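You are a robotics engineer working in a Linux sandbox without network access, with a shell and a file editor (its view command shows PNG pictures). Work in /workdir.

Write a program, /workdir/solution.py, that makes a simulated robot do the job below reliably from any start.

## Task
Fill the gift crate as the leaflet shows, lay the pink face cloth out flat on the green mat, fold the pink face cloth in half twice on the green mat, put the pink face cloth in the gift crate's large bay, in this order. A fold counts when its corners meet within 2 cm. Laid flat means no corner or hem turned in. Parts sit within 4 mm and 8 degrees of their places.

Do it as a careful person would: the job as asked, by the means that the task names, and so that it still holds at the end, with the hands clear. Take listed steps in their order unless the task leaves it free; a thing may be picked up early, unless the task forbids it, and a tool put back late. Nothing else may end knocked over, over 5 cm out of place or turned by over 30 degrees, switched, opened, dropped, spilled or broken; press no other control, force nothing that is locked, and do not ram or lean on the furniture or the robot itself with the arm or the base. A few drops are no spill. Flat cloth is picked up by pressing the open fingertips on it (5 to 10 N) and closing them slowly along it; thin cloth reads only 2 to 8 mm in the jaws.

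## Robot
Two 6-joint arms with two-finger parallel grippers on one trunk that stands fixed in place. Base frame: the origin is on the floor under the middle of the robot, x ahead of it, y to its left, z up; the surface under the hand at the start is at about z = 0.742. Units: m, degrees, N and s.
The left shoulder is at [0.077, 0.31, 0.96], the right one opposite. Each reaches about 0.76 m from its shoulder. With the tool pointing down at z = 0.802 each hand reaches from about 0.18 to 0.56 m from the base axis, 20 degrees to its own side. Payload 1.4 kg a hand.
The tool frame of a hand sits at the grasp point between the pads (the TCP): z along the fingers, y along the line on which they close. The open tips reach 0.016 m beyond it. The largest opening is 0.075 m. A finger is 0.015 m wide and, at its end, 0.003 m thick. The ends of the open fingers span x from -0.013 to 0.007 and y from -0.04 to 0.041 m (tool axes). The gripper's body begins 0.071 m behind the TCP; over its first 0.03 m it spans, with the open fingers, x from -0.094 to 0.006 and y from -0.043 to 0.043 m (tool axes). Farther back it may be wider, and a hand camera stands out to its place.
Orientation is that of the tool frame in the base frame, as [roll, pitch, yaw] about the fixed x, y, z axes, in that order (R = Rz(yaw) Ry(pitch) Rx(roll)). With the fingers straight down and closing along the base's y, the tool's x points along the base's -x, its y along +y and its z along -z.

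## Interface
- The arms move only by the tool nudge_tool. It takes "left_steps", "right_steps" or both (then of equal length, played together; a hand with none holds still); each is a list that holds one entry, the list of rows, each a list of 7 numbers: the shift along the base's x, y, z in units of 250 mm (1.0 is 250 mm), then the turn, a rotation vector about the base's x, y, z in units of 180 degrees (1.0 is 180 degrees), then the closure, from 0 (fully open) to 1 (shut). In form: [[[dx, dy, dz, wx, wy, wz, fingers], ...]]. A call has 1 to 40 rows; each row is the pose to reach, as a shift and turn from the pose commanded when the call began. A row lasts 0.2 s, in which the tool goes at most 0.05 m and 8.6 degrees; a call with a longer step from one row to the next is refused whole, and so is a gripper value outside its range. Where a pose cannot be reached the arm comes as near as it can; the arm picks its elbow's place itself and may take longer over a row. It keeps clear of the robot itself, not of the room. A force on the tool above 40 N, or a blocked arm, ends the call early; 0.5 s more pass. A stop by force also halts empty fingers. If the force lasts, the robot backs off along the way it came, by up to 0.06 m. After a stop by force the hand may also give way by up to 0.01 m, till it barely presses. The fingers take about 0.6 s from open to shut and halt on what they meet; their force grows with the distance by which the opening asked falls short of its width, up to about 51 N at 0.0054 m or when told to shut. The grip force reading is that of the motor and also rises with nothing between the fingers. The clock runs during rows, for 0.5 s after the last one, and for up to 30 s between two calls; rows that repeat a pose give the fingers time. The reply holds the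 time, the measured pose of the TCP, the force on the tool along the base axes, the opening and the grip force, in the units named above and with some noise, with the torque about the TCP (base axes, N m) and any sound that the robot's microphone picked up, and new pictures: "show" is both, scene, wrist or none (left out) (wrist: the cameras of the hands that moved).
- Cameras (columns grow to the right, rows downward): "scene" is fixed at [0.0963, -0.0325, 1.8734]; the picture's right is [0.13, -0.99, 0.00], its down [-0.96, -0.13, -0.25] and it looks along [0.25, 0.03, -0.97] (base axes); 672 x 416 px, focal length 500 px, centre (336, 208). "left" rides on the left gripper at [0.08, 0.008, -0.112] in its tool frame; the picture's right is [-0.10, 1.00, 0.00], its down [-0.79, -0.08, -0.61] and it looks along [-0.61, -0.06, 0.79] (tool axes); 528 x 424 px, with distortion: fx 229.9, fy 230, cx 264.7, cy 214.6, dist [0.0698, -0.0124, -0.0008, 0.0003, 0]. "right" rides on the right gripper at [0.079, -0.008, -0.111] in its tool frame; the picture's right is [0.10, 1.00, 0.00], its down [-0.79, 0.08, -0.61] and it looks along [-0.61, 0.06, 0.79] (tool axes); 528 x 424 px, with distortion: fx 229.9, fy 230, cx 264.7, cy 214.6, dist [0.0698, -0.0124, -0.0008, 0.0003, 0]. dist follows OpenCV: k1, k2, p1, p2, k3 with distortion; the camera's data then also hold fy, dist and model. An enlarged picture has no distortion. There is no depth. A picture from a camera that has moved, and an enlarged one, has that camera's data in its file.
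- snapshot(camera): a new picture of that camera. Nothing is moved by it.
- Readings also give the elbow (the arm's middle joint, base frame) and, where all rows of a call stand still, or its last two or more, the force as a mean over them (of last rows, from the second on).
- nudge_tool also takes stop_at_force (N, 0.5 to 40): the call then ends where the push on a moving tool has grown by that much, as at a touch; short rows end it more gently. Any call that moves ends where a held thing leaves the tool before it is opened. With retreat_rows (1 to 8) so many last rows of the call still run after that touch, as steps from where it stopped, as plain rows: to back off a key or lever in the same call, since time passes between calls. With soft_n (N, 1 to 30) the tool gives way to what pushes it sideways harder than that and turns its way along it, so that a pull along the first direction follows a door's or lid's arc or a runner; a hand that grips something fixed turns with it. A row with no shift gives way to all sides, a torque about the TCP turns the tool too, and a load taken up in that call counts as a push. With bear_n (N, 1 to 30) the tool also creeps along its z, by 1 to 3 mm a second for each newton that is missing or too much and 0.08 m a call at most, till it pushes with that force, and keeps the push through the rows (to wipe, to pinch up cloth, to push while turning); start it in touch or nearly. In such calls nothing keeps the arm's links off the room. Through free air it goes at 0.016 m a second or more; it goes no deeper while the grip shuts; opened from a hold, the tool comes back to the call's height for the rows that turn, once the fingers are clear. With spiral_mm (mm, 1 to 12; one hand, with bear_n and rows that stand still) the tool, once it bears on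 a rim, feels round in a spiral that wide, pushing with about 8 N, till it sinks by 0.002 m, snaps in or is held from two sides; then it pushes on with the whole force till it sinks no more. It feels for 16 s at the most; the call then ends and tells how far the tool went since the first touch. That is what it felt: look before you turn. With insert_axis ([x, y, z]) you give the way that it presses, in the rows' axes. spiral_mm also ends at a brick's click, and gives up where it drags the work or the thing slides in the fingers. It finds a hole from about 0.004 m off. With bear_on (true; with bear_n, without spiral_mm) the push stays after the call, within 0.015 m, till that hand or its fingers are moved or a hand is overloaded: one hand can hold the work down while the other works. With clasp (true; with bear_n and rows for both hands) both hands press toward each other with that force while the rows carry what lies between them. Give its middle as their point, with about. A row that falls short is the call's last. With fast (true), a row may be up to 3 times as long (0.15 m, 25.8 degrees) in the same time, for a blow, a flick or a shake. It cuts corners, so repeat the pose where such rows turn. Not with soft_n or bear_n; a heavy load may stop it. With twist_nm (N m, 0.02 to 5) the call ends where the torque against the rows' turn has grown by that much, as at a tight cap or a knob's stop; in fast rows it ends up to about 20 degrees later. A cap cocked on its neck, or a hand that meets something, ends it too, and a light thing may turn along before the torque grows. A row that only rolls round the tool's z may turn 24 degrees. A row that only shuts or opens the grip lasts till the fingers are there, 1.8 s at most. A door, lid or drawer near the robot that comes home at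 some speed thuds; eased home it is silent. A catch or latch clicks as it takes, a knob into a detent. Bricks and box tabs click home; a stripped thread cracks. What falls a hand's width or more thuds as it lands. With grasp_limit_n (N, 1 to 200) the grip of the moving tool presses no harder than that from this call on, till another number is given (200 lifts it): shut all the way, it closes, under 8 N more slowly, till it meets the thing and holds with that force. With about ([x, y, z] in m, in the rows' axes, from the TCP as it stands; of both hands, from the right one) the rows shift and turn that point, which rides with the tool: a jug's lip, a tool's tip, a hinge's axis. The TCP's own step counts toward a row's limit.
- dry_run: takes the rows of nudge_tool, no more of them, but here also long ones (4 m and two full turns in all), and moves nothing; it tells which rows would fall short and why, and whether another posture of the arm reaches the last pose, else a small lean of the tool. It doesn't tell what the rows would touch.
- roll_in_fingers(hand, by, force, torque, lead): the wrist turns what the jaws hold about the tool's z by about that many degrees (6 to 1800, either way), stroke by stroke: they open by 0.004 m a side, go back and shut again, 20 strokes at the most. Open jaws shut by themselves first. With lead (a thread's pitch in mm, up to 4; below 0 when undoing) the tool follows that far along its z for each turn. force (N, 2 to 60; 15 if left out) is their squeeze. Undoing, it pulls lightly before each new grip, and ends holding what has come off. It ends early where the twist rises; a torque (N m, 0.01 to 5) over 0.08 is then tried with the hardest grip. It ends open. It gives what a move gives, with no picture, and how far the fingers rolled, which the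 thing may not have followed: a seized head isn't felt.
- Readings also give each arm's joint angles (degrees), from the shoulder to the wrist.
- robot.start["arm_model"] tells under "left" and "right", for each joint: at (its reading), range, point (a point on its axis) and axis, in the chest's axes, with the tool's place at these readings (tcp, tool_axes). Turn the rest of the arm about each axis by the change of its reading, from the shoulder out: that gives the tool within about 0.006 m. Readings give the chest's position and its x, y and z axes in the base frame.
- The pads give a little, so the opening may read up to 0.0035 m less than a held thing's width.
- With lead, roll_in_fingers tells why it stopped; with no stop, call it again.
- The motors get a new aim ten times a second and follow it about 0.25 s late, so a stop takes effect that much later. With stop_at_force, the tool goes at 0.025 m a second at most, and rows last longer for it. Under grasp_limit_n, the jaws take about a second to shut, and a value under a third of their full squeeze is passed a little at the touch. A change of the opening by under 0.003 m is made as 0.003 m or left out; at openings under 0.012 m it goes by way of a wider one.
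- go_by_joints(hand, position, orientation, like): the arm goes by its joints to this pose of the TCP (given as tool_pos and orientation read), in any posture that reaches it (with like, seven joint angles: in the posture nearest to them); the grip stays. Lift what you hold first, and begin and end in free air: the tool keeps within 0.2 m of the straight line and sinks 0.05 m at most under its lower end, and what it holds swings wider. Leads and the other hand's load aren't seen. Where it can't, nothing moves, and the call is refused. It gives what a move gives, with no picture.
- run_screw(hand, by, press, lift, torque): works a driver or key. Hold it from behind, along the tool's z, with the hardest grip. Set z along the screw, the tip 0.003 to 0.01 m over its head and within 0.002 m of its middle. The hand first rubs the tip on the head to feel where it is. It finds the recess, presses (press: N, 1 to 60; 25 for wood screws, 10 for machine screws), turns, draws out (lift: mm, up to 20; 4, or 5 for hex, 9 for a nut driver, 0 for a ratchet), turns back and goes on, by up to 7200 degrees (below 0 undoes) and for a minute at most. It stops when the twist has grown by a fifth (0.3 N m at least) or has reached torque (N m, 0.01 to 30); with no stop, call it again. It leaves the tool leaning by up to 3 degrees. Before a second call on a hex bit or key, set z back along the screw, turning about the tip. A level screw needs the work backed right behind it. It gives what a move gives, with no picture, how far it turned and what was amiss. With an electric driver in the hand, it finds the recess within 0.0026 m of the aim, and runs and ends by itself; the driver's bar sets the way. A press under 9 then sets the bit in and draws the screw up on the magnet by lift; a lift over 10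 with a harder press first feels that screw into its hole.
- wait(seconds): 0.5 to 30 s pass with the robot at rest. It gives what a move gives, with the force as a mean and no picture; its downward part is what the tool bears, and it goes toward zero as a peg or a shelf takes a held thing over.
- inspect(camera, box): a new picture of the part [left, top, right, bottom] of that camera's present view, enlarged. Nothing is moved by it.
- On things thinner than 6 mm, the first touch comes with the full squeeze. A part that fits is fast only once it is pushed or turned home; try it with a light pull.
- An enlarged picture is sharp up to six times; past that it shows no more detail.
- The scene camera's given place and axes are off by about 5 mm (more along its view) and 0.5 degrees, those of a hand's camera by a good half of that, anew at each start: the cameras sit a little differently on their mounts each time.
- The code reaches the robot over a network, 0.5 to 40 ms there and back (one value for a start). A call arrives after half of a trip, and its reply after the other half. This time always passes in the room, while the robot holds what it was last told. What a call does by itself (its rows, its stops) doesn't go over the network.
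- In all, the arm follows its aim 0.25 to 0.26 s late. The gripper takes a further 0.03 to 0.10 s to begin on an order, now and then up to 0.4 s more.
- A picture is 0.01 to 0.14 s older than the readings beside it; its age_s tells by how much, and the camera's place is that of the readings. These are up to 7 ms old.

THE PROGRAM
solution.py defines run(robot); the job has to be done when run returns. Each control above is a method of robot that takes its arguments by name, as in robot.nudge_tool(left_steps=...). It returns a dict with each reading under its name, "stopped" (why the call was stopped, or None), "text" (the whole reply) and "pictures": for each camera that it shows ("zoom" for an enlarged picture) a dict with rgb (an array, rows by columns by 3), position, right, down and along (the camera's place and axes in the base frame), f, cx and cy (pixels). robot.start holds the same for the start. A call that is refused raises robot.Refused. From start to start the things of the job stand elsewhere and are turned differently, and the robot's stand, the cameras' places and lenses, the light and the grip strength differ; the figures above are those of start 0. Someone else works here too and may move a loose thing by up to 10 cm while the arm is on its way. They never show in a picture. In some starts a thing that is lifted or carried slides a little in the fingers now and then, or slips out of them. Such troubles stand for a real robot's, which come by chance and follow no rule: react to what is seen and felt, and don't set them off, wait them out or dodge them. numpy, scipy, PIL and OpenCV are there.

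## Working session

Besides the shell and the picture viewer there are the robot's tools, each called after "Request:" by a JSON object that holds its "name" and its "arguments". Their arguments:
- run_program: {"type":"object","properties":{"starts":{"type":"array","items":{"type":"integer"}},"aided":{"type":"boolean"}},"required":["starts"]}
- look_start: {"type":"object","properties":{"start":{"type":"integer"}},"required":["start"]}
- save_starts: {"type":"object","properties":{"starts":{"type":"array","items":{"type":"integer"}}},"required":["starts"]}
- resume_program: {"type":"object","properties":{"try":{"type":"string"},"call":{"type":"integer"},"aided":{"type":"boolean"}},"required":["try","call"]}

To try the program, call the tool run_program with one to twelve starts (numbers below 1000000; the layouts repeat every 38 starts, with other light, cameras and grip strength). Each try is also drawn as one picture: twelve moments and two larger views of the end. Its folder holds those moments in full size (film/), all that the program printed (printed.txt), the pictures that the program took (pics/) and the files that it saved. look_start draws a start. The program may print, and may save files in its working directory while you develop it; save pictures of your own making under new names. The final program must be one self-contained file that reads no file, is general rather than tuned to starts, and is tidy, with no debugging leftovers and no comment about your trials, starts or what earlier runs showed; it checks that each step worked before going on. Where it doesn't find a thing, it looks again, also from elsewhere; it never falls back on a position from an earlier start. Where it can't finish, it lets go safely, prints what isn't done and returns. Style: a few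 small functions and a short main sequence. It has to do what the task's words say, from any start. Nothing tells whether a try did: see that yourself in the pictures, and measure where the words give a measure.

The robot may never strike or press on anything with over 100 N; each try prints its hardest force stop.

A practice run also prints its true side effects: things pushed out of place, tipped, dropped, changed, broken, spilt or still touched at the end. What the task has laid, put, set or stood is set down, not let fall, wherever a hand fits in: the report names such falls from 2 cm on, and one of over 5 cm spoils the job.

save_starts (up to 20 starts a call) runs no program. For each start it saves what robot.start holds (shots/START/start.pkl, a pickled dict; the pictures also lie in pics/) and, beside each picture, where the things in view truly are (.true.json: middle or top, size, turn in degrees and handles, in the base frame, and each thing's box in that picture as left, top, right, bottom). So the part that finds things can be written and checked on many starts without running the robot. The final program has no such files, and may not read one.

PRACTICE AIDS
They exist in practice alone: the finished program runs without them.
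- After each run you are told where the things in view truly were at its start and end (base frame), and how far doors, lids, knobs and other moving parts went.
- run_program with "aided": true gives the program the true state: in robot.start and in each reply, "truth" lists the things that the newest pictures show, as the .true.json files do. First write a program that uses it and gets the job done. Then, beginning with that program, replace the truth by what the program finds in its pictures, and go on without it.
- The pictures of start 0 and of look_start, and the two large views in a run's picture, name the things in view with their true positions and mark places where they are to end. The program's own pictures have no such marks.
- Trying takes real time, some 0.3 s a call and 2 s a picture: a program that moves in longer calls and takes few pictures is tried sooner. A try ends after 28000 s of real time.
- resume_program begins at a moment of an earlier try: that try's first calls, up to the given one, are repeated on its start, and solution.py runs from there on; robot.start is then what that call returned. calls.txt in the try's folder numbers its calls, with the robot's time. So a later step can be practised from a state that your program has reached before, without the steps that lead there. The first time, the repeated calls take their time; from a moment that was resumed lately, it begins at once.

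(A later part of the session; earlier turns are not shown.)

```bash
cd /workdir && cat src/c_arm.py src/d_rig.py
```

```text
# ---------------------------------------------------------------- arms

JOINTS = [0, 1, 3, 4, 5, 6]  # the third reading belongs to no joint
UPPER_ARM, FOREARM, WRIST, HAND, HAND_OFFSET, ELBOW_STRAIGHT = 0.2638, 0.2522, 0.0743, 0.165, 0.0441, 13.6
CAMERA = np.array([0.08, 0.0, -0.112])
FINGER_EDGE = np.array([[0.0056, 0.0080, -0.012], [0.0056, 0.0055, 0.002], [0.0056, 0.0030, 0.016],
                        [0.0056, 0.0006, 0.016], [-0.0018, -0.0002, 0.016], [-0.022, 0.0007, 0.0]])
FINGER_BASE = np.array([[0.0056, 0.024, -0.05], [0.0056, 0.027, -0.065], [0.0056, 0.0, -0.065], [-0.08, 0.0, -0.05]])
PALM = np.array(list(itertools.product((-0.094, 0.006), (-0.048, 0.048), (-0.06, -0.15))))


def both_fingers(points, gap):
    one = points + [0, gap / 2, 0]
    return one, one * [1, -1, 1]


def hand_points(position, turn, opening=OPEN):
    """Points on a hand at this pose, and how far the hand reaches round each."""
    corners = np.r_[FINGER_EDGE[[4, 2, 0]], FINGER_BASE[[1, 3]], FINGER_EDGE[5:]]
    finger = np.r_[corners, polyline(corners, 3)[:, 0]]
    points = np.r_[np.linspace(CAMERA, [0.115, 0, -0.16], 3), np.linspace([-0.044, 0, -0.11], [-0.044, 0, -0.24], 3),
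                   np.concatenate(both_fingers(finger, opening)), [[0.042, 0, -0.07]],
                   PALM[::2], polyline(PALM[[0, 4, 6, 2]], 4)[:, 0]]
    return position + points @ turn.T, np.r_[[0.022] * 3, [0.04] * 3, np.zeros(len(points) - 6)]


class Arm:
    """Kinematics and the latest readings of one arm."""

    def __init__(self, name, start):
        model, chest = start["arm_model"][name], np.array(start["chest position"])
        self.name, self.side = name, 1 if name == "left" else -1
        self.zero, self.limits = np.array(model["at"]), np.array(model["range"])
        self.points, self.axes = np.array(model["point"]) + chest, np.array(model["axis"], float)
        self.home = np.array(model["tcp"]) + chest, np.array(model["tool_axes"]).T
        self.base = at(self.points[0], self.points[1, 2])
        self.opening = OPEN
        self.finger_fits = [(np.zeros(3), np.eye(3) / 0.003 ** 2)]
        self.read(start)
        camera = start["pictures"][name]
        self.mount = (self.turn.T @ (camera["position"] - self.position),
                      self.turn.T @ np.stack([camera["right"], camera["down"], camera["along"]], 1))

    def read(self, reply):
        self.position = np.array(reply[self.name + "_tool_pos"])
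        self.turn = Rotation.from_euler("xyz", reply[self.name + "_orientation"], degrees=True).as_matrix()
        self.joints = np.array(reply[self.name + "_joint angles"])
        self.gap = reply[self.name + "_finger_gap"]
        self.force = np.array(reply.get(self.name + "_mean force", reply[self.name + "_ft_force"]))

    @property
    def finger_offset(self):
        """Where the fingers are seen by the hand's camera, against where they should be (tool axes)."""
        return np.linalg.solve(sum(w for _, w in self.finger_fits), sum(w @ x for x, w in self.finger_fits))

    def forward(self, joints):
        """The tool's position and axes, and a point and the axis of each joint."""
        turn, shift, lines = np.eye(3), np.zeros(3), []
        for i in JOINTS:
            lines.append((turn @ self.points[i] + shift, turn @ self.axes[i]))
            step = rot(self.axes[i] * np.radians(joints[i] - self.zero[i]))
            turn, shift = turn @ step, shift + turn @ (self.points[i] - step @ self.points[i])
        return turn @ self.home[0] + shift, turn @ self.home[1], lines

    def inverse(self, position, turn):
        """Joint angles for a pose; beyond reach the elbow's angle falls below straight."""
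        along = turn[:, 2]
        wrist = position - HAND * along - HAND_OFFSET * turn[:, 0] - self.base
        out = unit(at(wrist, 0.0))
        pitch = np.arctan2(along @ out, along[2]) % (2 * np.pi)
        r, h = wrist @ out - 0.02 - WRIST * np.sin(pitch), wrist[2] - WRIST * np.cos(pitch)
        cosine = np.clip((r * r + h * h - UPPER_ARM ** 2 - FOREARM ** 2) / (2 * UPPER_ARM * FOREARM), -1, None)
        bend = np.arccos(min(cosine, 1))
        shoulder = np.degrees(np.arctan2(r, h) - np.arctan2(FOREARM * np.sin(bend), UPPER_ARM + FOREARM * np.cos(bend)))
        elbow = np.degrees(bend) + ELBOW_STRAIGHT - 60 * max(cosine - 1, 0)
        yaw_axis = np.cos(pitch) * out - np.sin(pitch) * UP
        roll = np.degrees(np.arctan2(np.cross(yaw_axis, turn[:, 0]) @ along, yaw_axis @ turn[:, 0]))
        swing = np.degrees(np.arcsin(np.clip(along @ np.cross(UP, out), -1, 1)))
        return np.array([-self.side * bearing(out), shoulder, 0, elbow, np.degrees(pitch) - shoulder - elbow,
                         90 + self.side * swing, -self.side * roll])

    def slack(self, position, turn):
        """Degrees left to the nearest joint limit or to a stretched elbow; below zero the pose is out of reach."""
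        joints = self.inverse(position, turn)
        room = np.minimum(joints - self.limits[:, 0], self.limits[:, 1] - joints)[JOINTS]
        return min(room.min(), (joints[3] - ELBOW_STRAIGHT - 6) / 2)

    def within_reach(self, position, turn):
        """This pose, or where it is too far, the same place of the fingertips with the tool leaning outward."""
        tips, axis = position + TIP * turn[:, 2], np.cross(unit(at(position - self.base, 0.0)), UP)
        for tilt in np.radians(np.arange(0, 40, 0.5)):
            leaning = rot(tilt * axis) @ turn
            joints = self.inverse(tips - TIP * leaning[:, 2], leaning)
            if joints[3] > ELBOW_STRAIGHT + 7 and joints[4] < self.limits[4, 1] - 1.5:
                return tips - TIP * leaning[:, 2], leaning
        return position, turn

    def outward(self, xy):
        return bearing(np.asarray(xy)[:2] - self.base[:2])

    def distance(self, xy):
        return length(np.asarray(xy)[:2] - self.base[:2])


def twist_columns(lines, pivot):
    return np.array([np.r_[np.cross(axis, pivot - point), axis] for point, axis in lines]).T


@dataclass
class Stance:
    """How the unknown errors move one camera in one posture. Twists are a shift of the pivot and a turn."""
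    camera: str
    joints: np.ndarray
    shared: np.ndarray
    own: np.ndarray
    play: np.ndarray

    @staticmethod
    def of(camera, pivot, arm=None, joints=np.zeros(7)):
        slide = np.eye(6)[:, :2] * 0.012
        shared = np.c_[slide, twist_columns([([0.4, 0, MAT_Z], UP)], pivot) * 0.02]
        if arm is None:
            return Stance(camera, joints, shared, np.diag([0.006] * 3 + [0.009] * 3), np.diag([1e-4] * 6))
        _, turn, lines = arm.forward(joints)
        jacobian = twist_columns(lines, pivot)
        mount = np.kron(np.diag([0.007, 0.03]), turn)
        return Stance(camera, joints, shared, np.c_[mount, jacobian * 0.025, np.eye(6)[:, :3] * 0.003],
                      jacobian * np.radians([0.35, 0.35, 0.45, 0.6, 0.7, 0.9]))

    def covariance(self, other):
        common = self.shared @ other.shared.T
        if self.camera != other.camera:
            return common
        apart = length(self.joints - other.joints)
        alike = 1.5 * np.exp(-0.5 * (apart / 60) ** 2) + 0.25 * np.exp(-apart / 6)
        return common + self.own @ other.own.T + alike * self.play @ other.play.T


class Calibration:
    """Learns from pictures of known things how far the cameras are from where they are read (a Gaussian process)."""

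    def __init__(self):
        self.records, self.gram, self.weights = [], np.zeros((0, 0)), np.zeros(0)

    def cross(self, stance):
        blocks = [stance.covariance(old) @ root.T for old, root, _ in self.records]
        return np.concatenate(blocks, 1) if blocks else np.zeros((6, 0))

    def twist(self, stance):
        return self.cross(stance) @ self.weights

    def doubt(self, stance):
        cross = self.cross(stance)
        known = cross @ np.linalg.solve(self.gram, cross.T)
        return stance.covariance(stance) - known + 0.06 * stance.play @ stance.play.T + 1e-8 * np.eye(6)

    def learn(self, stance, correction, information):
        """Take in a fit that corrected twist(stance), made with doubt(stance) as its prior."""
        values, vectors = np.linalg.eigh(information)
        root = (vectors * np.sqrt(np.maximum(values, 1.0))).T
        measured = root @ self.twist(stance) + root @ correction + np.linalg.solve(
            root.T, np.linalg.solve(self.doubt(stance), correction))
        cross = root @ self.cross(stance)
        own = root @ (stance.covariance(stance) + 0.03 * stance.play @ stance.play.T) @ root.T + np.eye(6)
        self.gram = np.block([[self.gram, cross.T], [cross, own]])
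        self.records.append((stance, root, measured))
        self.weights = np.linalg.solve(self.gram, np.concatenate([m for _, _, m in self.records]))


# ---------------------------------------------------------------- moving and looking

SAFE_Z = 0.835  # above everything that stands on the table within reach


@dataclass
class Goal:
    """A pose of a tool and an opening of its fingers; what is left out stays as it is."""
    position: np.ndarray = None
    turn: np.ndarray = None
    opening: float = None


def lowest(position, turn):
    """Height of the lowest point of a hand."""
    points, radii = hand_points(position, turn)
    return (points[:, 2] - radii).min()


def off_stand(position, turn, opening=OPEN):
    """How far a hand at this read pose keeps from the plate that the arms stand on."""
    points, radii = hand_points(position, turn, opening)
    beyond = np.stack([points[:, 0] - 0.162, abs(points[:, 1]) - 0.45, points[:, 2] - 0.855], 1)
    return (length(np.maximum(beyond, 0)) + np.minimum(beyond.max(1), 0) - radii).min()


def in_steps(paths, shift_limit, turn_limit):
    """Paths of poses and openings, by hand, cut into steps that are no longer than this and keep time."""
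    rows = {arm: path[:1] for arm, path in paths.items()}
    for stops in list(zip(*paths.values()))[1:]:
        legs = {arm: (rows[arm][-1], stop[0] - rows[arm][-1][0], rotvec(stop[1] @ rows[arm][-1][1].T), stop[2])
                for arm, stop in zip(paths, stops)}
        count = int(np.ceil(max(max(length(shift) / shift_limit, length(turn) / turn_limit, 1e-3)
                                for _, shift, turn, _ in legs.values())))
        for arm, ((position, axes, opening), shift, turn, wanted) in legs.items():
            rows[arm] += [(position + t * shift, rot(t * turn) @ axes, opening + t * (wanted - opening))
                          for t in np.arange(1, count + 1) / count]
    return rows


def mat_edge(inside, outside):
    return is_green(inside) * is_table(outside)


def finger_edge(inside, _outside):
    return ramp(length(inside[..., :2] - [-0.03, 0.1]), 0.25, 0.15) * ramp(inside[..., 2], -0.4, -0.7)


class Rig:
    """The robot, moved and seen in true coordinates."""

    def __init__(self, robot):
        self.robot = robot
        self.left, self.right = self.arms = [Arm(name, robot.start) for name in ("left", "right")]
        self.frames = {name: [0, 0, *picture["rgb"].shape[1::-1]] for name, picture in robot.start["pictures"].items()}
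        self.whites, self.wide = {}, {}
        self.calibration = Calibration()
        self.mat, self.mat_yaw = None, 0.0

    def other(self, arm):
        return self.right if arm is self.left else self.left

    def call(self, control, **arguments):
        reply = getattr(self.robot, control)(**arguments)
        for arm in self.arms:
            arm.read(reply)
        return reply

    def corrected(self, arm, position, turn, joints):
        twist = self.calibration.twist(Stance.of(arm.name, position, arm, joints))
        true_turn = rot(twist[3:]) @ turn
        return position + twist[:3] + true_turn @ arm.finger_offset, true_turn

    def pose(self, arm):
        """The true position and axes of a tool."""
        return self.corrected(arm, arm.position, arm.turn, arm.joints)

    def reading(self, arm, position, turn):
        """The pose that is read when the tool truly has this one."""
        read, read_turn = position, turn
        for _ in range(2):
            true, true_turn = self.corrected(arm, read, read_turn, arm.inverse(read, read_turn))
            read, read_turn = read + position - true, turn @ true_turn.T @ read_turn
        return read, read_turn

    def slack(self, arm, position, turn):
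        return arm.slack(*self.reading(arm, position, turn))

    def play(self, rows, **options):
        """Send rows of read poses and openings, by hand. Returns why the motion stopped early, or None."""
        origins = {arm: (arm.position, arm.turn) for arm in rows}
        for first in range(0, len(next(iter(rows.values()))), 40):
            steps = {}
            for arm, path in rows.items():
                (position, turn), part = origins[arm], path[first:first + 40]
                steps[arm.name + "_steps"] = [[[*((p - position) / 0.25).tolist(), *(rotvec(t @ turn.T) / np.pi).tolist(),
                                                float(np.clip(1 - o / OPEN, 0, 1))] for p, t, o in part]]
                origins[arm], arm.opening = part[-1][:2], part[-1][2]
            stopped = self.call("nudge_tool", **steps, **options)["stopped"]
            if stopped:
                return stopped
        return None

    def through(self, paths, speed=0.2, rest=0, **options):
        """Move in straight lines through read poses and openings, all hands in step, at up to speed (m/s)."""
        rows = in_steps({arm: [(arm.position, arm.turn, arm.opening), *path] for arm, path in paths.items()},
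                        0.2 * speed, min(0.13, speed))
        rows = in_steps({arm: path[:1] + [(*arm.within_reach(p, t), o) for p, t, o in path[1:]]
                         for arm, path in rows.items()}, 0.048, 0.145)
        stopped = self.play({arm: path[1:] + path[-1:] * rest for arm, path in rows.items()}, **options)
        if not stopped and any(length(arm.position - path[-1][0]) > 0.025 for arm, path in rows.items()):
            return "the hand did not get there"
        return stopped

    def move(self, goals, speed=0.2, **options):
        """Move in straight lines through each hand's list of goals."""
        paths = {}
        for arm, wanted in goals.items():
            (position, turn), opening, paths[arm] = self.pose(arm), arm.opening, []
            for goal in wanted:
                position = position if goal.position is None else np.asarray(goal.position, float)
                turn = turn if goal.turn is None else goal.turn
                opening = opening if goal.opening is None else goal.opening
                paths[arm].append((*self.reading(arm, position, turn), opening))
        return self.through(paths, speed, **options)

    def go(self, arm, position=None, turn=None, opening=None, speed=0.2, **options):
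        return self.move({arm: [Goal(position, turn, opening)]}, speed, **options)

    def shift(self, arm, by, speed=0.1, **options):
        return self.through({arm: [(arm.position + by, arm.turn, arm.opening)]}, speed, **options)

    def settle(self, goals, within=0.0015, speed=0.1):
        """Go to a pose with each hand, and again while friction leaves one short of it."""
        for _ in range(3):
            stopped = self.move({arm: [goal] for arm, goal in goals.items()}, speed)
            if stopped or all(length(self.pose(arm)[0] - goal.position) < within for arm, goal in goals.items()):
                return stopped
        return None

    def fingers(self, arm, opening, rows=2, **options):
        steps = [(arm.position, arm.turn, arm.opening + (opening - arm.opening) * (i + 1) / rows) for i in range(rows)]
        return self.play({arm: steps + steps[-1:]}, **options)

    def off_leaflets(self, points):
        """How far these points keep from where leaflets may lean behind the mat."""
        return 0.195 + 0.35 * (points[..., 2] - TABLE_Z) - (points[..., :2] - self.mat) @ heading(self.mat_yaw)

    def in_the_clear(self, arm, position, turn, floor):
        """A read pose raised above floor, and the same drawn back from the leaflets."""
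        raised = position + UP * max(floor - lowest(position, turn), 0)
        for _ in range(15):
            raised = raised + UP * 0.01 * (off_stand(raised, turn) < 0.012)
        points, radii = hand_points(raised, turn)
        back = 0 if self.mat is None else max((radii - self.off_leaflets(points)).max(), 0)
        return raised, raised - back * at(heading(arm.outward(position)), 0)

    def travel(self, arm, position, turn, opening=None, floor=SAFE_Z, speed=0.22):
        """Go by the joints, with the hand above floor and clear of the leaflets between the two ends."""
        opening = arm.opening if opening is None else opening
        end = self.reading(arm, np.asarray(position, float), turn)
        out, back = self.in_the_clear(arm, arm.position, arm.turn, floor), self.in_the_clear(arm, *end, floor)
        first, last = arm.inverse(out[1], arm.turn), arm.inverse(back[1], end[1])
        path = [(p, arm.turn, arm.opening) for p in out]
        for t in np.linspace(0, 1, int(abs(last - first).max() / 14) + 2)[1:-1]:
            p, axes, _ = arm.forward(first + t * (last - first))
            path.append((self.in_the_clear(arm, p, axes, floor)[1], axes, opening))
        path += [(p, end[1], opening) for p in (back[1], back[0], end[0])]
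        before = [arm.position] + [p for p, _, _ in path]
        path = [stop for stop, p in zip(path[:-1], before) if length(stop[0] - p) > 0.003] + path[-1:]
        return self.through({arm: path}, speed)

    def park(self, arm):
        """Take a hand out of the other's way."""
        position, turn = arm.base + [0.17, arm.side * 0.24, 0.02], fingers_down(arm.side * 55)
        if length(arm.position - position) > 0.04:
            self.travel(arm, position, turn, OPEN, floor=0.9)

    def picture(self, camera, box):
        """A picture with the camera's pose as it is read."""
        data = self.robot.inspect(camera=camera, box=[int(round(b)) for b in box])["pictures"]["zoom"]
        view = View(data["rgb"].astype(np.float32), np.array(data["position"]),
                    np.stack([data["right"], data["down"], data["along"]], 1), data["f"],
                    np.array([data["cx"], data["cy"]]), hidden=np.zeros(data["rgb"].shape[:2], np.uint8))
        if box == self.frames[camera]:
            self.whites[camera] = table_white(view.rgb, self.whites.get(camera))
            self.wide[camera] = view.f, view.centre
        view.white = self.whites[camera]
        return view

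    def look(self, camera, at_points=None):
        """A view by a camera, the whole or enlarged on some points, with its pose refined on the mat's edges."""
        arm = next((arm for arm in self.arms if arm.name == camera), None)
        if arm is not None:
            self.call("wait", seconds=0.5)
        pivot = arm.position if arm else np.array([0.1, 0.0, 1.8])
        stance = Stance.of(camera, pivot, arm, arm.joints) if arm else Stance.of(camera, pivot)
        view = self.picture(camera, self.frames[camera] if at_points is None else self.box(camera, at_points))
        if arm is not None:
            view = self.without_hand(arm, view)
        if self.mat is not None:
            edges, twist = polyline(at(self.mat_corners(), MAT_Z), 70), self.calibration.twist(stance)
            fit = fit_outline(view.shifted(twist, pivot), lambda x: pixel_pairs(view.shifted(twist + x, pivot), edges),
                              self.calibration.doubt(stance), mat_edge)
            if fit.met.sum() >= 15 and fit.share > 0.25:
                self.calibration.learn(stance, fit.x, fit.information)
        return view.shifted(self.calibration.twist(stance), pivot)

    def box(self, camera, points):
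        """The part of a camera's picture in which these points lie."""
        arm = next((arm for arm in self.arms if arm.name == camera), None)
        if arm is None:
            position, axes = self.scene_pose
        else:
            position, turn = self.pose(arm)
            position = position + turn @ (arm.mount[0] - arm.finger_offset)
            axes = turn @ arm.mount[1]
        pixels = View(None, position, axes, *self.wide[camera]).project(points)
        size = np.array(self.frames[camera][2:])
        half = np.minimum((np.ptp(pixels, axis=0) / 2 + 6).clip(size / 12), size / 2)
        middle = np.clip((pixels.max(0) + pixels.min(0)) / 2, half, size - half)
        return [*(middle - half), *(middle + half)]

    def without_hand(self, arm, view):
        """Mask the hand in its own camera's picture, and measure where the open fingers are."""
        if len(arm.finger_fits) < 5 and arm.gap > OPEN - 0.001:
            one, two = both_fingers(FINGER_EDGE, OPEN)
            edges = np.r_[polyline(one, 7, False), polyline(two[::-1], 7, False)]
            fit = fit_outline(view, lambda x: pixel_pairs(view, placed(edges, arm.position + arm.turn @ x, arm.turn)),
                              np.eye(3) * 0.003 ** 2, finger_edge)
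            if fit.met.sum() > 0.6 * len(edges):
                arm.finger_fits.append((fit.x, fit.information))
        pieces = (*both_fingers(np.r_[FINGER_EDGE, FINGER_BASE], arm.gap), PALM)
        return view.without([arm.position + (piece + arm.finger_offset) @ arm.turn.T for piece in pieces])

    def mat_corners(self):
        return rectangle(MAT_SIZE, self.mat, self.mat_yaw)

    def on_mat(self, x, y):
        """A place given from the mat's middle along its sides."""
        return self.mat + spin(self.mat_yaw)[:2, :2] @ [x, y]


def grid(centre, half, step):
    """Points of a level square grid: rows go along y and columns along x."""
    ticks = np.arange(-half, half + step / 2, step)
    return np.stack(np.meshgrid(ticks, ticks), -1) + centre[:2]


def from_above(view, points, z):
    """The tints that a view shows at points of a level plane, and whether it shows them."""
    pixels = view.project(at(points, z))
    return view.tint(view.sample(view.rgb, pixels)), view.shows(pixels)


def best_match(evidence, points, size, yaws, border=0.0, is_round=False):
    """Where a rectangle or a disc best covers the evidence on a grid, with none in its border: score, place, yaw."""
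    step, found = points[0, 1, 0] - points[0, 0, 0], []
    around = grid(np.zeros(2), step * np.ceil((length(size) / 2 + border) / step), step)
    for yaw in yaws:
        beyond = length(around) - size[0] / 2 if is_round else (abs(around @ spin(yaw)[:2, :2]) - np.divide(size, 2)).max(-1)
        inside, outside = ramp(beyond, step / 2, -step / 2), (beyond > border / 3) & (beyond < border)
        kernel = np.float32(inside / inside.sum() - outside / max(outside.sum(), 1))
        score = cv2.GaussianBlur(cv2.filter2D(np.float32(evidence), -1, kernel), (0, 0), 0.7)
        found.append((score.max() - 1e-5 * abs(yaw), np.unravel_index(score.argmax(), score.shape), yaw))
    score, cell, yaw = max(found)
    return score, points[cell], yaw


def find_mat(rig):
    """Find the green mat, by the fixed camera and the hands' cameras."""
    points = grid(np.array([0.45, 0.0]), 0.7, 0.005)
    for attempt in range(3):
        evidence = 0
        for camera, trust in (("scene", 1.0), ("left", 0.2), ("right", 0.2)):
            view = rig.look(camera)
            colours, seen = from_above(view, points, MAT_Z)
            evidence += trust * seen * (is_green(colours) - is_table(colours))
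            if camera == "scene":
                rig.scene_pose = view.position, view.axes
        score, place, yaw = best_match(evidence, points, MAT_SIZE, np.arange(-30, 30.1, 1.5))
        if score > (0.45 if attempt == 0 else 0.2):
            rig.mat, rig.mat_yaw = place, yaw
            return
        for arm in rig.arms:
            rig.travel(arm, arm.base + [0.22, arm.side * (0.2 - 0.3 * attempt), 0.03],
                       fingers_down(arm.side * 15 * (1 - 3 * attempt)))
    raise Trouble("the green mat was not found")


def clear_of_room(rig, position, turn):
    """Whether a hand keeps above the things on the table, and off the robot's stand and the leaflets."""
    points, radii = hand_points(position, turn)
    return (lowest(position, turn) > SAFE_Z and off_stand(position, turn) > 0.025 and points[:, 0].min() > 0.1
            and (rig.off_leaflets(points) > radii).all())


def viewpoints(rig, arm, points, distances=(0.26, 0.32, 0.38, 0.44, 0.5, 0.56)):
    """Poses from which a hand's camera shows these points past its fingers, best first, each with its yaw."""
    middle, found = points.mean(0), []
    for yaw, lean, distance in itertools.product(arm.outward(middle) + np.arange(-105, 106, 15), (-12, 0, 12, 24, 36), distances):
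        turn = fingers_down(yaw, lean)
        axes = turn @ arm.mount[1]
        sight = axes @ unit(np.array([0, -0.46, 1]))
        eye = middle - distance * sight
        position = eye - turn @ arm.mount[0]
        if arm.slack(position, turn) < 7 or not clear_of_room(rig, position, turn):
            continue
        local = (points - eye) @ axes
        u, v = local[:, :2].T / local[:, 2]
        margin = np.minimum(np.minimum(1.05 - abs(u), v + 0.88), np.clip(0.8 * (abs(u) - 0.35), 0, 0.5) - 0.12 - v)
        over_stand = points[:, 0] + (eye[0] - points[:, 0]) * (0.89 - points[:, 2]) / (eye[2] - points[:, 2]) - 0.17
        missed = np.minimum(np.minimum(margin, 3 * over_stand), 0).mean()
        effort = abs(arm.inverse(position, turn) - arm.joints).max() / 400
        found.append((30 * missed - distance - sight[2] - effort, yaw, position, turn))
    return [pose[1:] for pose in sorted(found, key=lambda pose: -pose[0])]


def tour(rig, arm, points, count, apart=40, **options):
    """Take a hand's camera to places, some degrees apart, from which it sees these points."""
    used = []
    for yaw, position, turn in viewpoints(rig, arm, points, **options):
        if len(used) < count and all(abs(wrap(yaw - old)) >= apart for old in used):
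            used.append(yaw)
            rig.travel(arm, position, turn)
            yield
```

```bash
cd /workdir && cat src/e_things.py src/f_bench.py
```

```text
# ---------------------------------------------------------------- the crate and its contents

CRATE_SIZE, CRATE_WALL, RIM_Z, INSERT_Z, BAY_Z = np.array([0.29, 0.2]), 0.0057, 0.772, 0.7665, 0.745
BAY, INSERT_EDGE, POCKET, POCKET_SIZE = np.array([0.044, 0.0]), -0.0505, np.array([-0.0947, 0.0465]), (0.0584, 0.0868)
SMALL_HOLE, LARGE_HOLE, SEAT_Z = np.array([-0.0947, -0.0198]), np.array([-0.0947, -0.0668]), 0.758


def block(size, low, high, centre=(0, 0)):
    return np.concatenate([at(rectangle(size, centre), z) for z in (low, high)])


def bevelled(size, low, high, centre=(0, 0), bevel=0.0011):
    cuts = (((2, 0), 1), ((0, 2), 1), ((2, 2), 0))
    return np.concatenate([block(size - bevel * np.array(cut), low + bevel * k, high - bevel * k, centre) for cut, k in cuts])


def lathe(*profile):
    """A round body from pairs of radius and height."""
    return np.concatenate([ring(z * UP, r, 48)[:, 0] for r, z in profile])


def contours(view, pieces):
    """The outline of each convex piece, as points with directions, and which of them lie on that of the whole."""
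    edges, step = [], max(np.ptp(view.project(np.concatenate(pieces)), axis=0).max() / 45, 1.5)
    for piece in pieces:
        corners = piece[cv2.convexHull(np.float32(view.project(piece)), returnPoints=False, clockwise=True)[:, 0]]
        sides = np.roll(corners, -1, 0) - corners
        starts = np.r_[0, np.cumsum(length(view.project(corners + sides) - view.project(corners)))]
        side, part = np.divmod(np.interp(np.arange(step / 2, starts[-1], step), starts, np.arange(len(starts))), 1)
        side = side.astype(int)
        edges.append(np.stack([corners[side] + part[:, None] * sides[side], unit(sides[side])], 1))
    edges = np.concatenate(edges)
    pairs = pixel_pairs(view, edges)
    return edges, view.sample(view.covered(pieces, 0), pairs[:, 0] + 2 * outward_normals(pairs)) == 0


@dataclass(eq=False)
class Part:
    """A thing for the crate: its shape, its colours by height, the height to grip it, its place, and its foot's pose."""
    name: str
    size: tuple
    shape: list
    colours: list
    grip: float
    place: np.ndarray
    position: np.ndarray = None
    axes: np.ndarray = field(default_factory=lambda: np.eye(3))

    @property
    def is_round(self):
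        return self.size[0] == self.size[1]

    @property
    def pieces(self):
        return [piece @ self.axes.T + self.position for piece in self.shape]

    def colour(self, tint):
        return np.max([colour(tint) for colour, _ in self.colours], 0)

    def edge(self, inside, outside):
        darker = ramp(inside[..., 2] - outside[..., 2], 0.0, 0.3)
        return (0.5 + 0.5 * self.colour(inside)) * (1 - (0.9 - 0.6 * darker) * self.colour(outside))

    def outline(self, view, above=-1.0):
        """Its edges in a view, leaving out its foot up to a height; from near by, also the ridges on its top."""
        edges, outer = contours(view, self.pieces)
        height, eye = (edges[:, 0] - self.position) @ self.axes[:, 2], view.position - self.position
        ridges = (height > self.size[2] - 0.0015) & (eye @ self.axes[:, 2] > max(0.5 * length(eye), 0.05)) & (
            view.f / length(eye) > 1000)
        return edges[(outer | ridges) & (height > above)]

    def distance(self, points):
        """How far these points are from the body; below zero inside it."""
        local = (points - self.position) @ self.axes
        side = length(local[..., :2]) - self.size[0] / 2 if self.is_round else (
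            abs(local[..., :2]) - np.divide(self.size[:2], 2)).max(-1)
        return np.maximum(side, local[..., 2] - self.size[2])


def leaflet_parts():
    """The parts in the leaflet's order."""
    dish = [bevelled((0.0558, 0.085), 0, 0.017)] + [bevelled((0.056, 0.0079), 0.015, 0.023, (0, 0.01286 * i)) for i in range(-3, 4)]
    soap = [lathe((0.0247, 0), (0.0255, 0.001), (0.026, 0.0025), (0.026, 0.0215), (0.0255, 0.023), (0.0247, 0.024))]
    vial = [lathe((0.011, 0), (0.0119, 0.001), (0.0119, 0.048), (0.007, 0.056)),
            lathe((0.0086, 0.055), (0.0086, 0.0715), (0.008, 0.072))]
    jar = [lathe((0.0202, 0), (0.021, 0.001), (0.021, 0.046), (0.0204, 0.047), (0.0204, 0.0645), (0.019, 0.066))]
    return [Part("soap dish", (0.056, 0.085, 0.023), dish, [(is_brown, (0.01, 0.02))], 0.0165, at(POCKET, SEAT_Z)),
            Part("round soap", (0.052, 0.052, 0.024), soap, [(is_yellow, (0.008, 0.02))], 0.014, at(POCKET, SEAT_Z + 0.023)),
            Part("bath oil vial", (0.024, 0.024, 0.072), vial, [(is_brown, (0.006, 0.025, 0.045)), (is_black, (0.064,))],
                 0.036, at(SMALL_HOLE, SEAT_Z)),
            Part("salt jar", (0.042, 0.042, 0.066), jar, [(is_blue, (0.005, 0.015, 0.025, 0.035))], 0.04,
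                 at(LARGE_HOLE, SEAT_Z))]


def coloured(views, points, colours, foot=MAT_Z):
    """The share of the views in which these colours show at their heights above each point."""
    sights = [(colour, *from_above(view, points, foot + height))
              for view in views for colour, heights in colours for height in heights]
    return (sum(seen * colour(tints) for colour, tints, seen in sights)
            / (sum(seen for _, _, seen in sights) + 0.2 * len(sights)))


def fit_body(view, edges, position, axes, spread, judge):
    """Lay a body's edges on a view. spread: its doubt along and about its own axes (m, degrees). Gives pose and fit."""
    def moved(x):
        return position + axes @ x[:3], axes @ rot(x[3:])

    local = placed(edges, -position @ axes, axes.T)
    fit = fit_outline(view, lambda x: pixel_pairs(view, placed(local, *moved(x))),
                      np.diag(np.r_[spread[:3], np.radians(spread[3:])] ** 2), judge)
    return *moved(fit.x), fit


def fit_part(view, part, spread, above=-1.0):
    """A part as it lies on its outline in a view, leaving out its foot up to a height, and the fit."""
    for scale in (1.0, 0.4):
        position, axes, fit = fit_body(view, part.outline(view, above), part.position, part.axes,
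                                       scale * np.array(spread), part.edge)
        part = replace(part, position=position, axes=axes)
    return part, fit


def is_shown(view, part, fit):
    """Whether a fitted part has both its outline and its colour in a view."""
    pixels = view.project(part.position + np.mgrid[-3:4, -3:4, 0:8].reshape(3, -1).T * part.size / [9, 9, 7] @ part.axes.T)
    own = part.colour(view.tint(view.sample(view.rgb, pixels)))[view.shows(pixels)]
    return fit.seen.mean() > 0.3 and fit.share > 0.5 and len(own) > 40 and (own.mean() > 0.1 or fit.share > 0.75)


def spot(part, views, around, radius):
    """Find a standing part by its colours and its outline. Returns whether it was found."""
    points = grid(around, radius, 0.004)
    evidence = coloured(views, points, part.colours)
    for _ in range(3):
        score, place, yaw = best_match(evidence, points, part.size[:2], [0] if part.is_round else np.arange(-90, 90, 7.5),
                                       0.016, part.is_round)
        guess = replace(part, position=at(place, TABLE_Z + 0.001), axes=spin(yaw))
        fits = [(view, *fit_part(view, guess, (0.007, 0.007, 0.001, 0.3, 0.3, 6))) for view in views]
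        shown = [(fit.met.mean(), found) for view, found, fit in fits if is_shown(view, found, fit)]
        if score > 0.12 and len(shown) >= 0.5 * max(sum(fit.seen.mean() > 0.7 for _, _, fit in fits), 1):
            part.position = np.median([found.position for _, found in shown], 0)
            part.axes = max(shown, key=lambda pair: pair[0])[1].axes
            return True
        evidence[length(points - place) < 0.03] = 0
    return False


def crate_edge(inside, outside):
    """The crate's top faces are lighter than its walls."""
    return is_wood(inside) * np.maximum(ramp(inside[..., 2] - outside[..., 2], 0.0, 0.1), 1 - is_wood(outside))


@dataclass
class Crate:
    """The crate's pose. Heights in its own frame are those above the floor of the room."""
    position: np.ndarray
    axes: np.ndarray

    def place(self, points):
        return self.position + (points - RIM_Z * UP) @ self.axes.T

    @property
    def pieces(self):
        return [self.place(block(CRATE_SIZE, TABLE_Z, RIM_Z))]

    def edges(self, view):
        """The edges that a view can show, each with its lighter face to the left."""
        def facing(edges):
            """Those whose wall, to their left, is turned to the camera."""
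            return edges[(np.cross(UP, edges[:, 1]) * unit(eye - edges[:, 0])).sum(1) > 0.12]

        def hollow(z):
            return np.r_[polyline(at(rectangle(POCKET_SIZE, POCKET), z), 24), ring(at(SMALL_HOLE, z), 0.0129, 28),
                         ring(at(LARGE_HOLE, z), 0.0221, 44)]

        eye, inner, turned = (view.position - self.place(np.zeros(3))) @ self.axes, CRATE_SIZE - 2 * CRATE_WALL, [[1], [-1]]
        rims = hollow(INSERT_Z) * turned
        rims[96:, 0, 2] -= 0.0013
        within = np.r_[rims, facing(hollow(SEAT_Z)),
                       polyline(at([[INSERT_EDGE, -0.09], [INSERT_EDGE, 0.09]], INSERT_Z), 40, False)]
        at_rim = within[:, 0] + (eye - within[:, 0]) * (RIM_Z - within[:, 0, 2:]) / (eye[2] - within[:, 0, 2:])
        edges = np.r_[within[(abs(at_rim[:, :2]) < inner / 2 - 0.002).all(1)],
                      polyline(at(rectangle(CRATE_SIZE), RIM_Z), 40), polyline(at(rectangle(inner)[::-1], RIM_Z), 40),
                      facing(polyline(at(rectangle(CRATE_SIZE), TABLE_Z), 40) * turned) * turned]
        return placed(edges, self.place(np.zeros(3)), self.axes)

    def fitted(self, view, spread):
        """The crate as it lies on a view's edges, and the fit."""
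        position, axes, fit = fit_body(view, self.edges(view), self.position, self.axes, spread, crate_edge)
        return Crate(position, axes), fit


def spot_crate(views, around, radius):
    """Find the crate by its colour and its edges, or give None."""
    points = grid(around, radius, 0.006)
    evidence = coloured(views, points, [(lambda tint: is_wood(tint) - is_ground(tint), (0.025,))])
    _, place, yaw = best_match(np.clip(2 * evidence, -1, 1), points, CRATE_SIZE, np.arange(-90, 90, 2.5), 0.02)
    fits = [Crate(at(place, RIM_Z), spin(yaw + half)).fitted(view, (0.01, 0.01, 0.001, 0.3, 0.3, 2.5))
            for half in (0, 180) for view in views]
    crate, fit = max(fits, key=lambda found: found[1].met.sum())
    return crate if fit.met.sum() > 60 and fit.share > 0.5 else None


# ---------------------------------------------------------------- what is known of the table

STANDING = np.array([0.007, 0.007, 0.0015, 0.7, 0.7, 5])  # doubts about a pose: m along and degrees about its axes
LOOSE, FIXED = np.array([0.003, 0.003, 0.003, 3, 3, 3]), np.array([0.0002, 0.0002, 0.0002, 0.1, 0.1, 0.1])


class Bench:
    """The crate, the parts, and the free room that the latest pictures show between other things."""

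    def __init__(self, rig):
        self.rig, self.parts, self.crate = rig, leaflet_parts(), None
        self.seated, self.maps = [], []

    def others(self, part):
        return [other for other in self.parts if other is not part and other.position is not None]

    def apart_from(self, view, part):
        """A view without the other parts that may hide this one."""
        far = np.inf if part is None or part.position is None else length(part.position - view.position) + 0.03
        return view.without([piece for other in self.others(part) for piece in other.pieces
                             if length(other.position - view.position) < far and not (
                                 other in self.seated and part is not None and part.place[2] > other.place[2])])

    def note_room(self, view):
        """Keep how far each pixel is from anything that is neither table, mat, hand nor part."""
        view = self.apart_from(view, None)
        ground = np.uint8(is_ground(view.tint(cv2.GaussianBlur(view.rgb, (0, 0), 1.0))) > 0.3)
        ground = cv2.morphologyEx(ground | view.hidden, cv2.MORPH_OPEN, disc(view.f / 60))
        self.maps = self.maps[-9:] + [(replace(view, rgb=ground), cv2.distanceTransform(ground, cv2.DIST_L2, 3))]

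    def room(self, points, part):
        """How far these points are at least from everything but this part."""
        seen = np.full(points.shape[:-1], -1.0)
        for view, distances in self.maps:
            pixels, depth = view.project(points), (points - view.position) @ view.axes[:, 2]
            seen = np.where(view.shows(pixels), np.maximum(seen, view.sample(distances, pixels) * depth / view.f), seen)
        high = np.minimum(points[..., 2] - SAFE_Z + 0.01, self.rig.off_leaflets(points))
        over_crate = (abs((points - self.crate.position) @ self.crate.axes)[..., :2] < CRATE_SIZE / 2 + 0.02).all(-1)
        room = np.where(over_crate, 3 * (points[..., 2] - INSERT_Z + 0.006), np.maximum(np.where(seen < 0, 0.012, seen), high))
        return np.min([room] + [other.distance(points) for other in self.others(part)], 0)

    def survey(self, wanted, attempt=0):
        """Look round for these parts, by the fixed camera and the left hand, then also by the right hand."""
        rig, views = self.rig, []
        lane = at([rig.on_mat(x, y) for x in (-0.15, 0.05, 0.3) for y in (0.15, 0.36)] + [rig.on_mat(-0.1, 0)], MAT_Z)
        middle = at([rig.on_mat(x, y) for x in (-0.17, 0.15) for y in (0.15, -0.2, -0.42)], MAT_Z)
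        for arm, points, count in ((rig.left, lane, 4), (rig.right, middle, 3)):
            rig.park(rig.other(arm))
            views += [rig.look(arm.name) for _ in tour(rig, arm, points, count, apart=35 + 10 * attempt)]
        views.append(rig.look("scene", np.r_[lane, middle]))
        for part in wanted:
            part.position = None
        for part in wanted:
            spot(part, [self.apart_from(view, part) for view in views], rig.on_mat(0.05, 0.05), 0.48)
        self.crate = spot_crate([self.apart_from(view, None) for view in views[-4:]], rig.on_mat(0, -0.2), 0.5) or self.crate
        for view in views:
            self.note_room(view)

    def refit(self, view, part, spread=STANDING):
        """Correct a part's pose by a view. Returns whether it is there."""
        view = self.apart_from(view, part)
        found, fit = fit_part(view, part, spread)
        part.fit = fit
        if is_shown(view, found, fit):
            part.position, part.axes = found.position, found.axes
            return True
        return False

    def has_left(self, view, part, spread):
        """Whether a part's outline, its foot aside, lies clearly better elsewhere than within this doubt."""
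        view, foot = self.apart_from(view, part), 0.011 * (part.place[2] < INSERT_Z)
        (here, near), (there, free) = (fit_part(view, part, doubt, foot) for doubt in (spread, LOOSE))
        part.fit = near
        note(self.rig, f'  left? {near.score:.2f} {free.score:.2f} {mm(there.position - here.position)} {np.degrees(rotvec(there.axes @ here.axes.T)).round(1)}', view, here)
        return near.share < 0.4 or (free.score > near.score + 0.15 and length(there.position - here.position) > 0.0012)

    def refit_crate(self, view, shift=0.004):
        """Correct the crate's pose by a view, and with it that of the parts in it. Returns whether it is there."""
        guess = Crate(self.crate.position, level(self.crate.axes))
        crate, fit = guess.fitted(self.apart_from(view, None), (shift, shift, 0.002, 0.7, 0.7, 300 * shift))
        self.fit = fit
        if fit.met.sum() < 50 or fit.share < 0.6:
            return False
        self.crate = crate
        for part in self.seated:
            part.position, part.axes = crate.place(part.place), crate.axes
        return True
```

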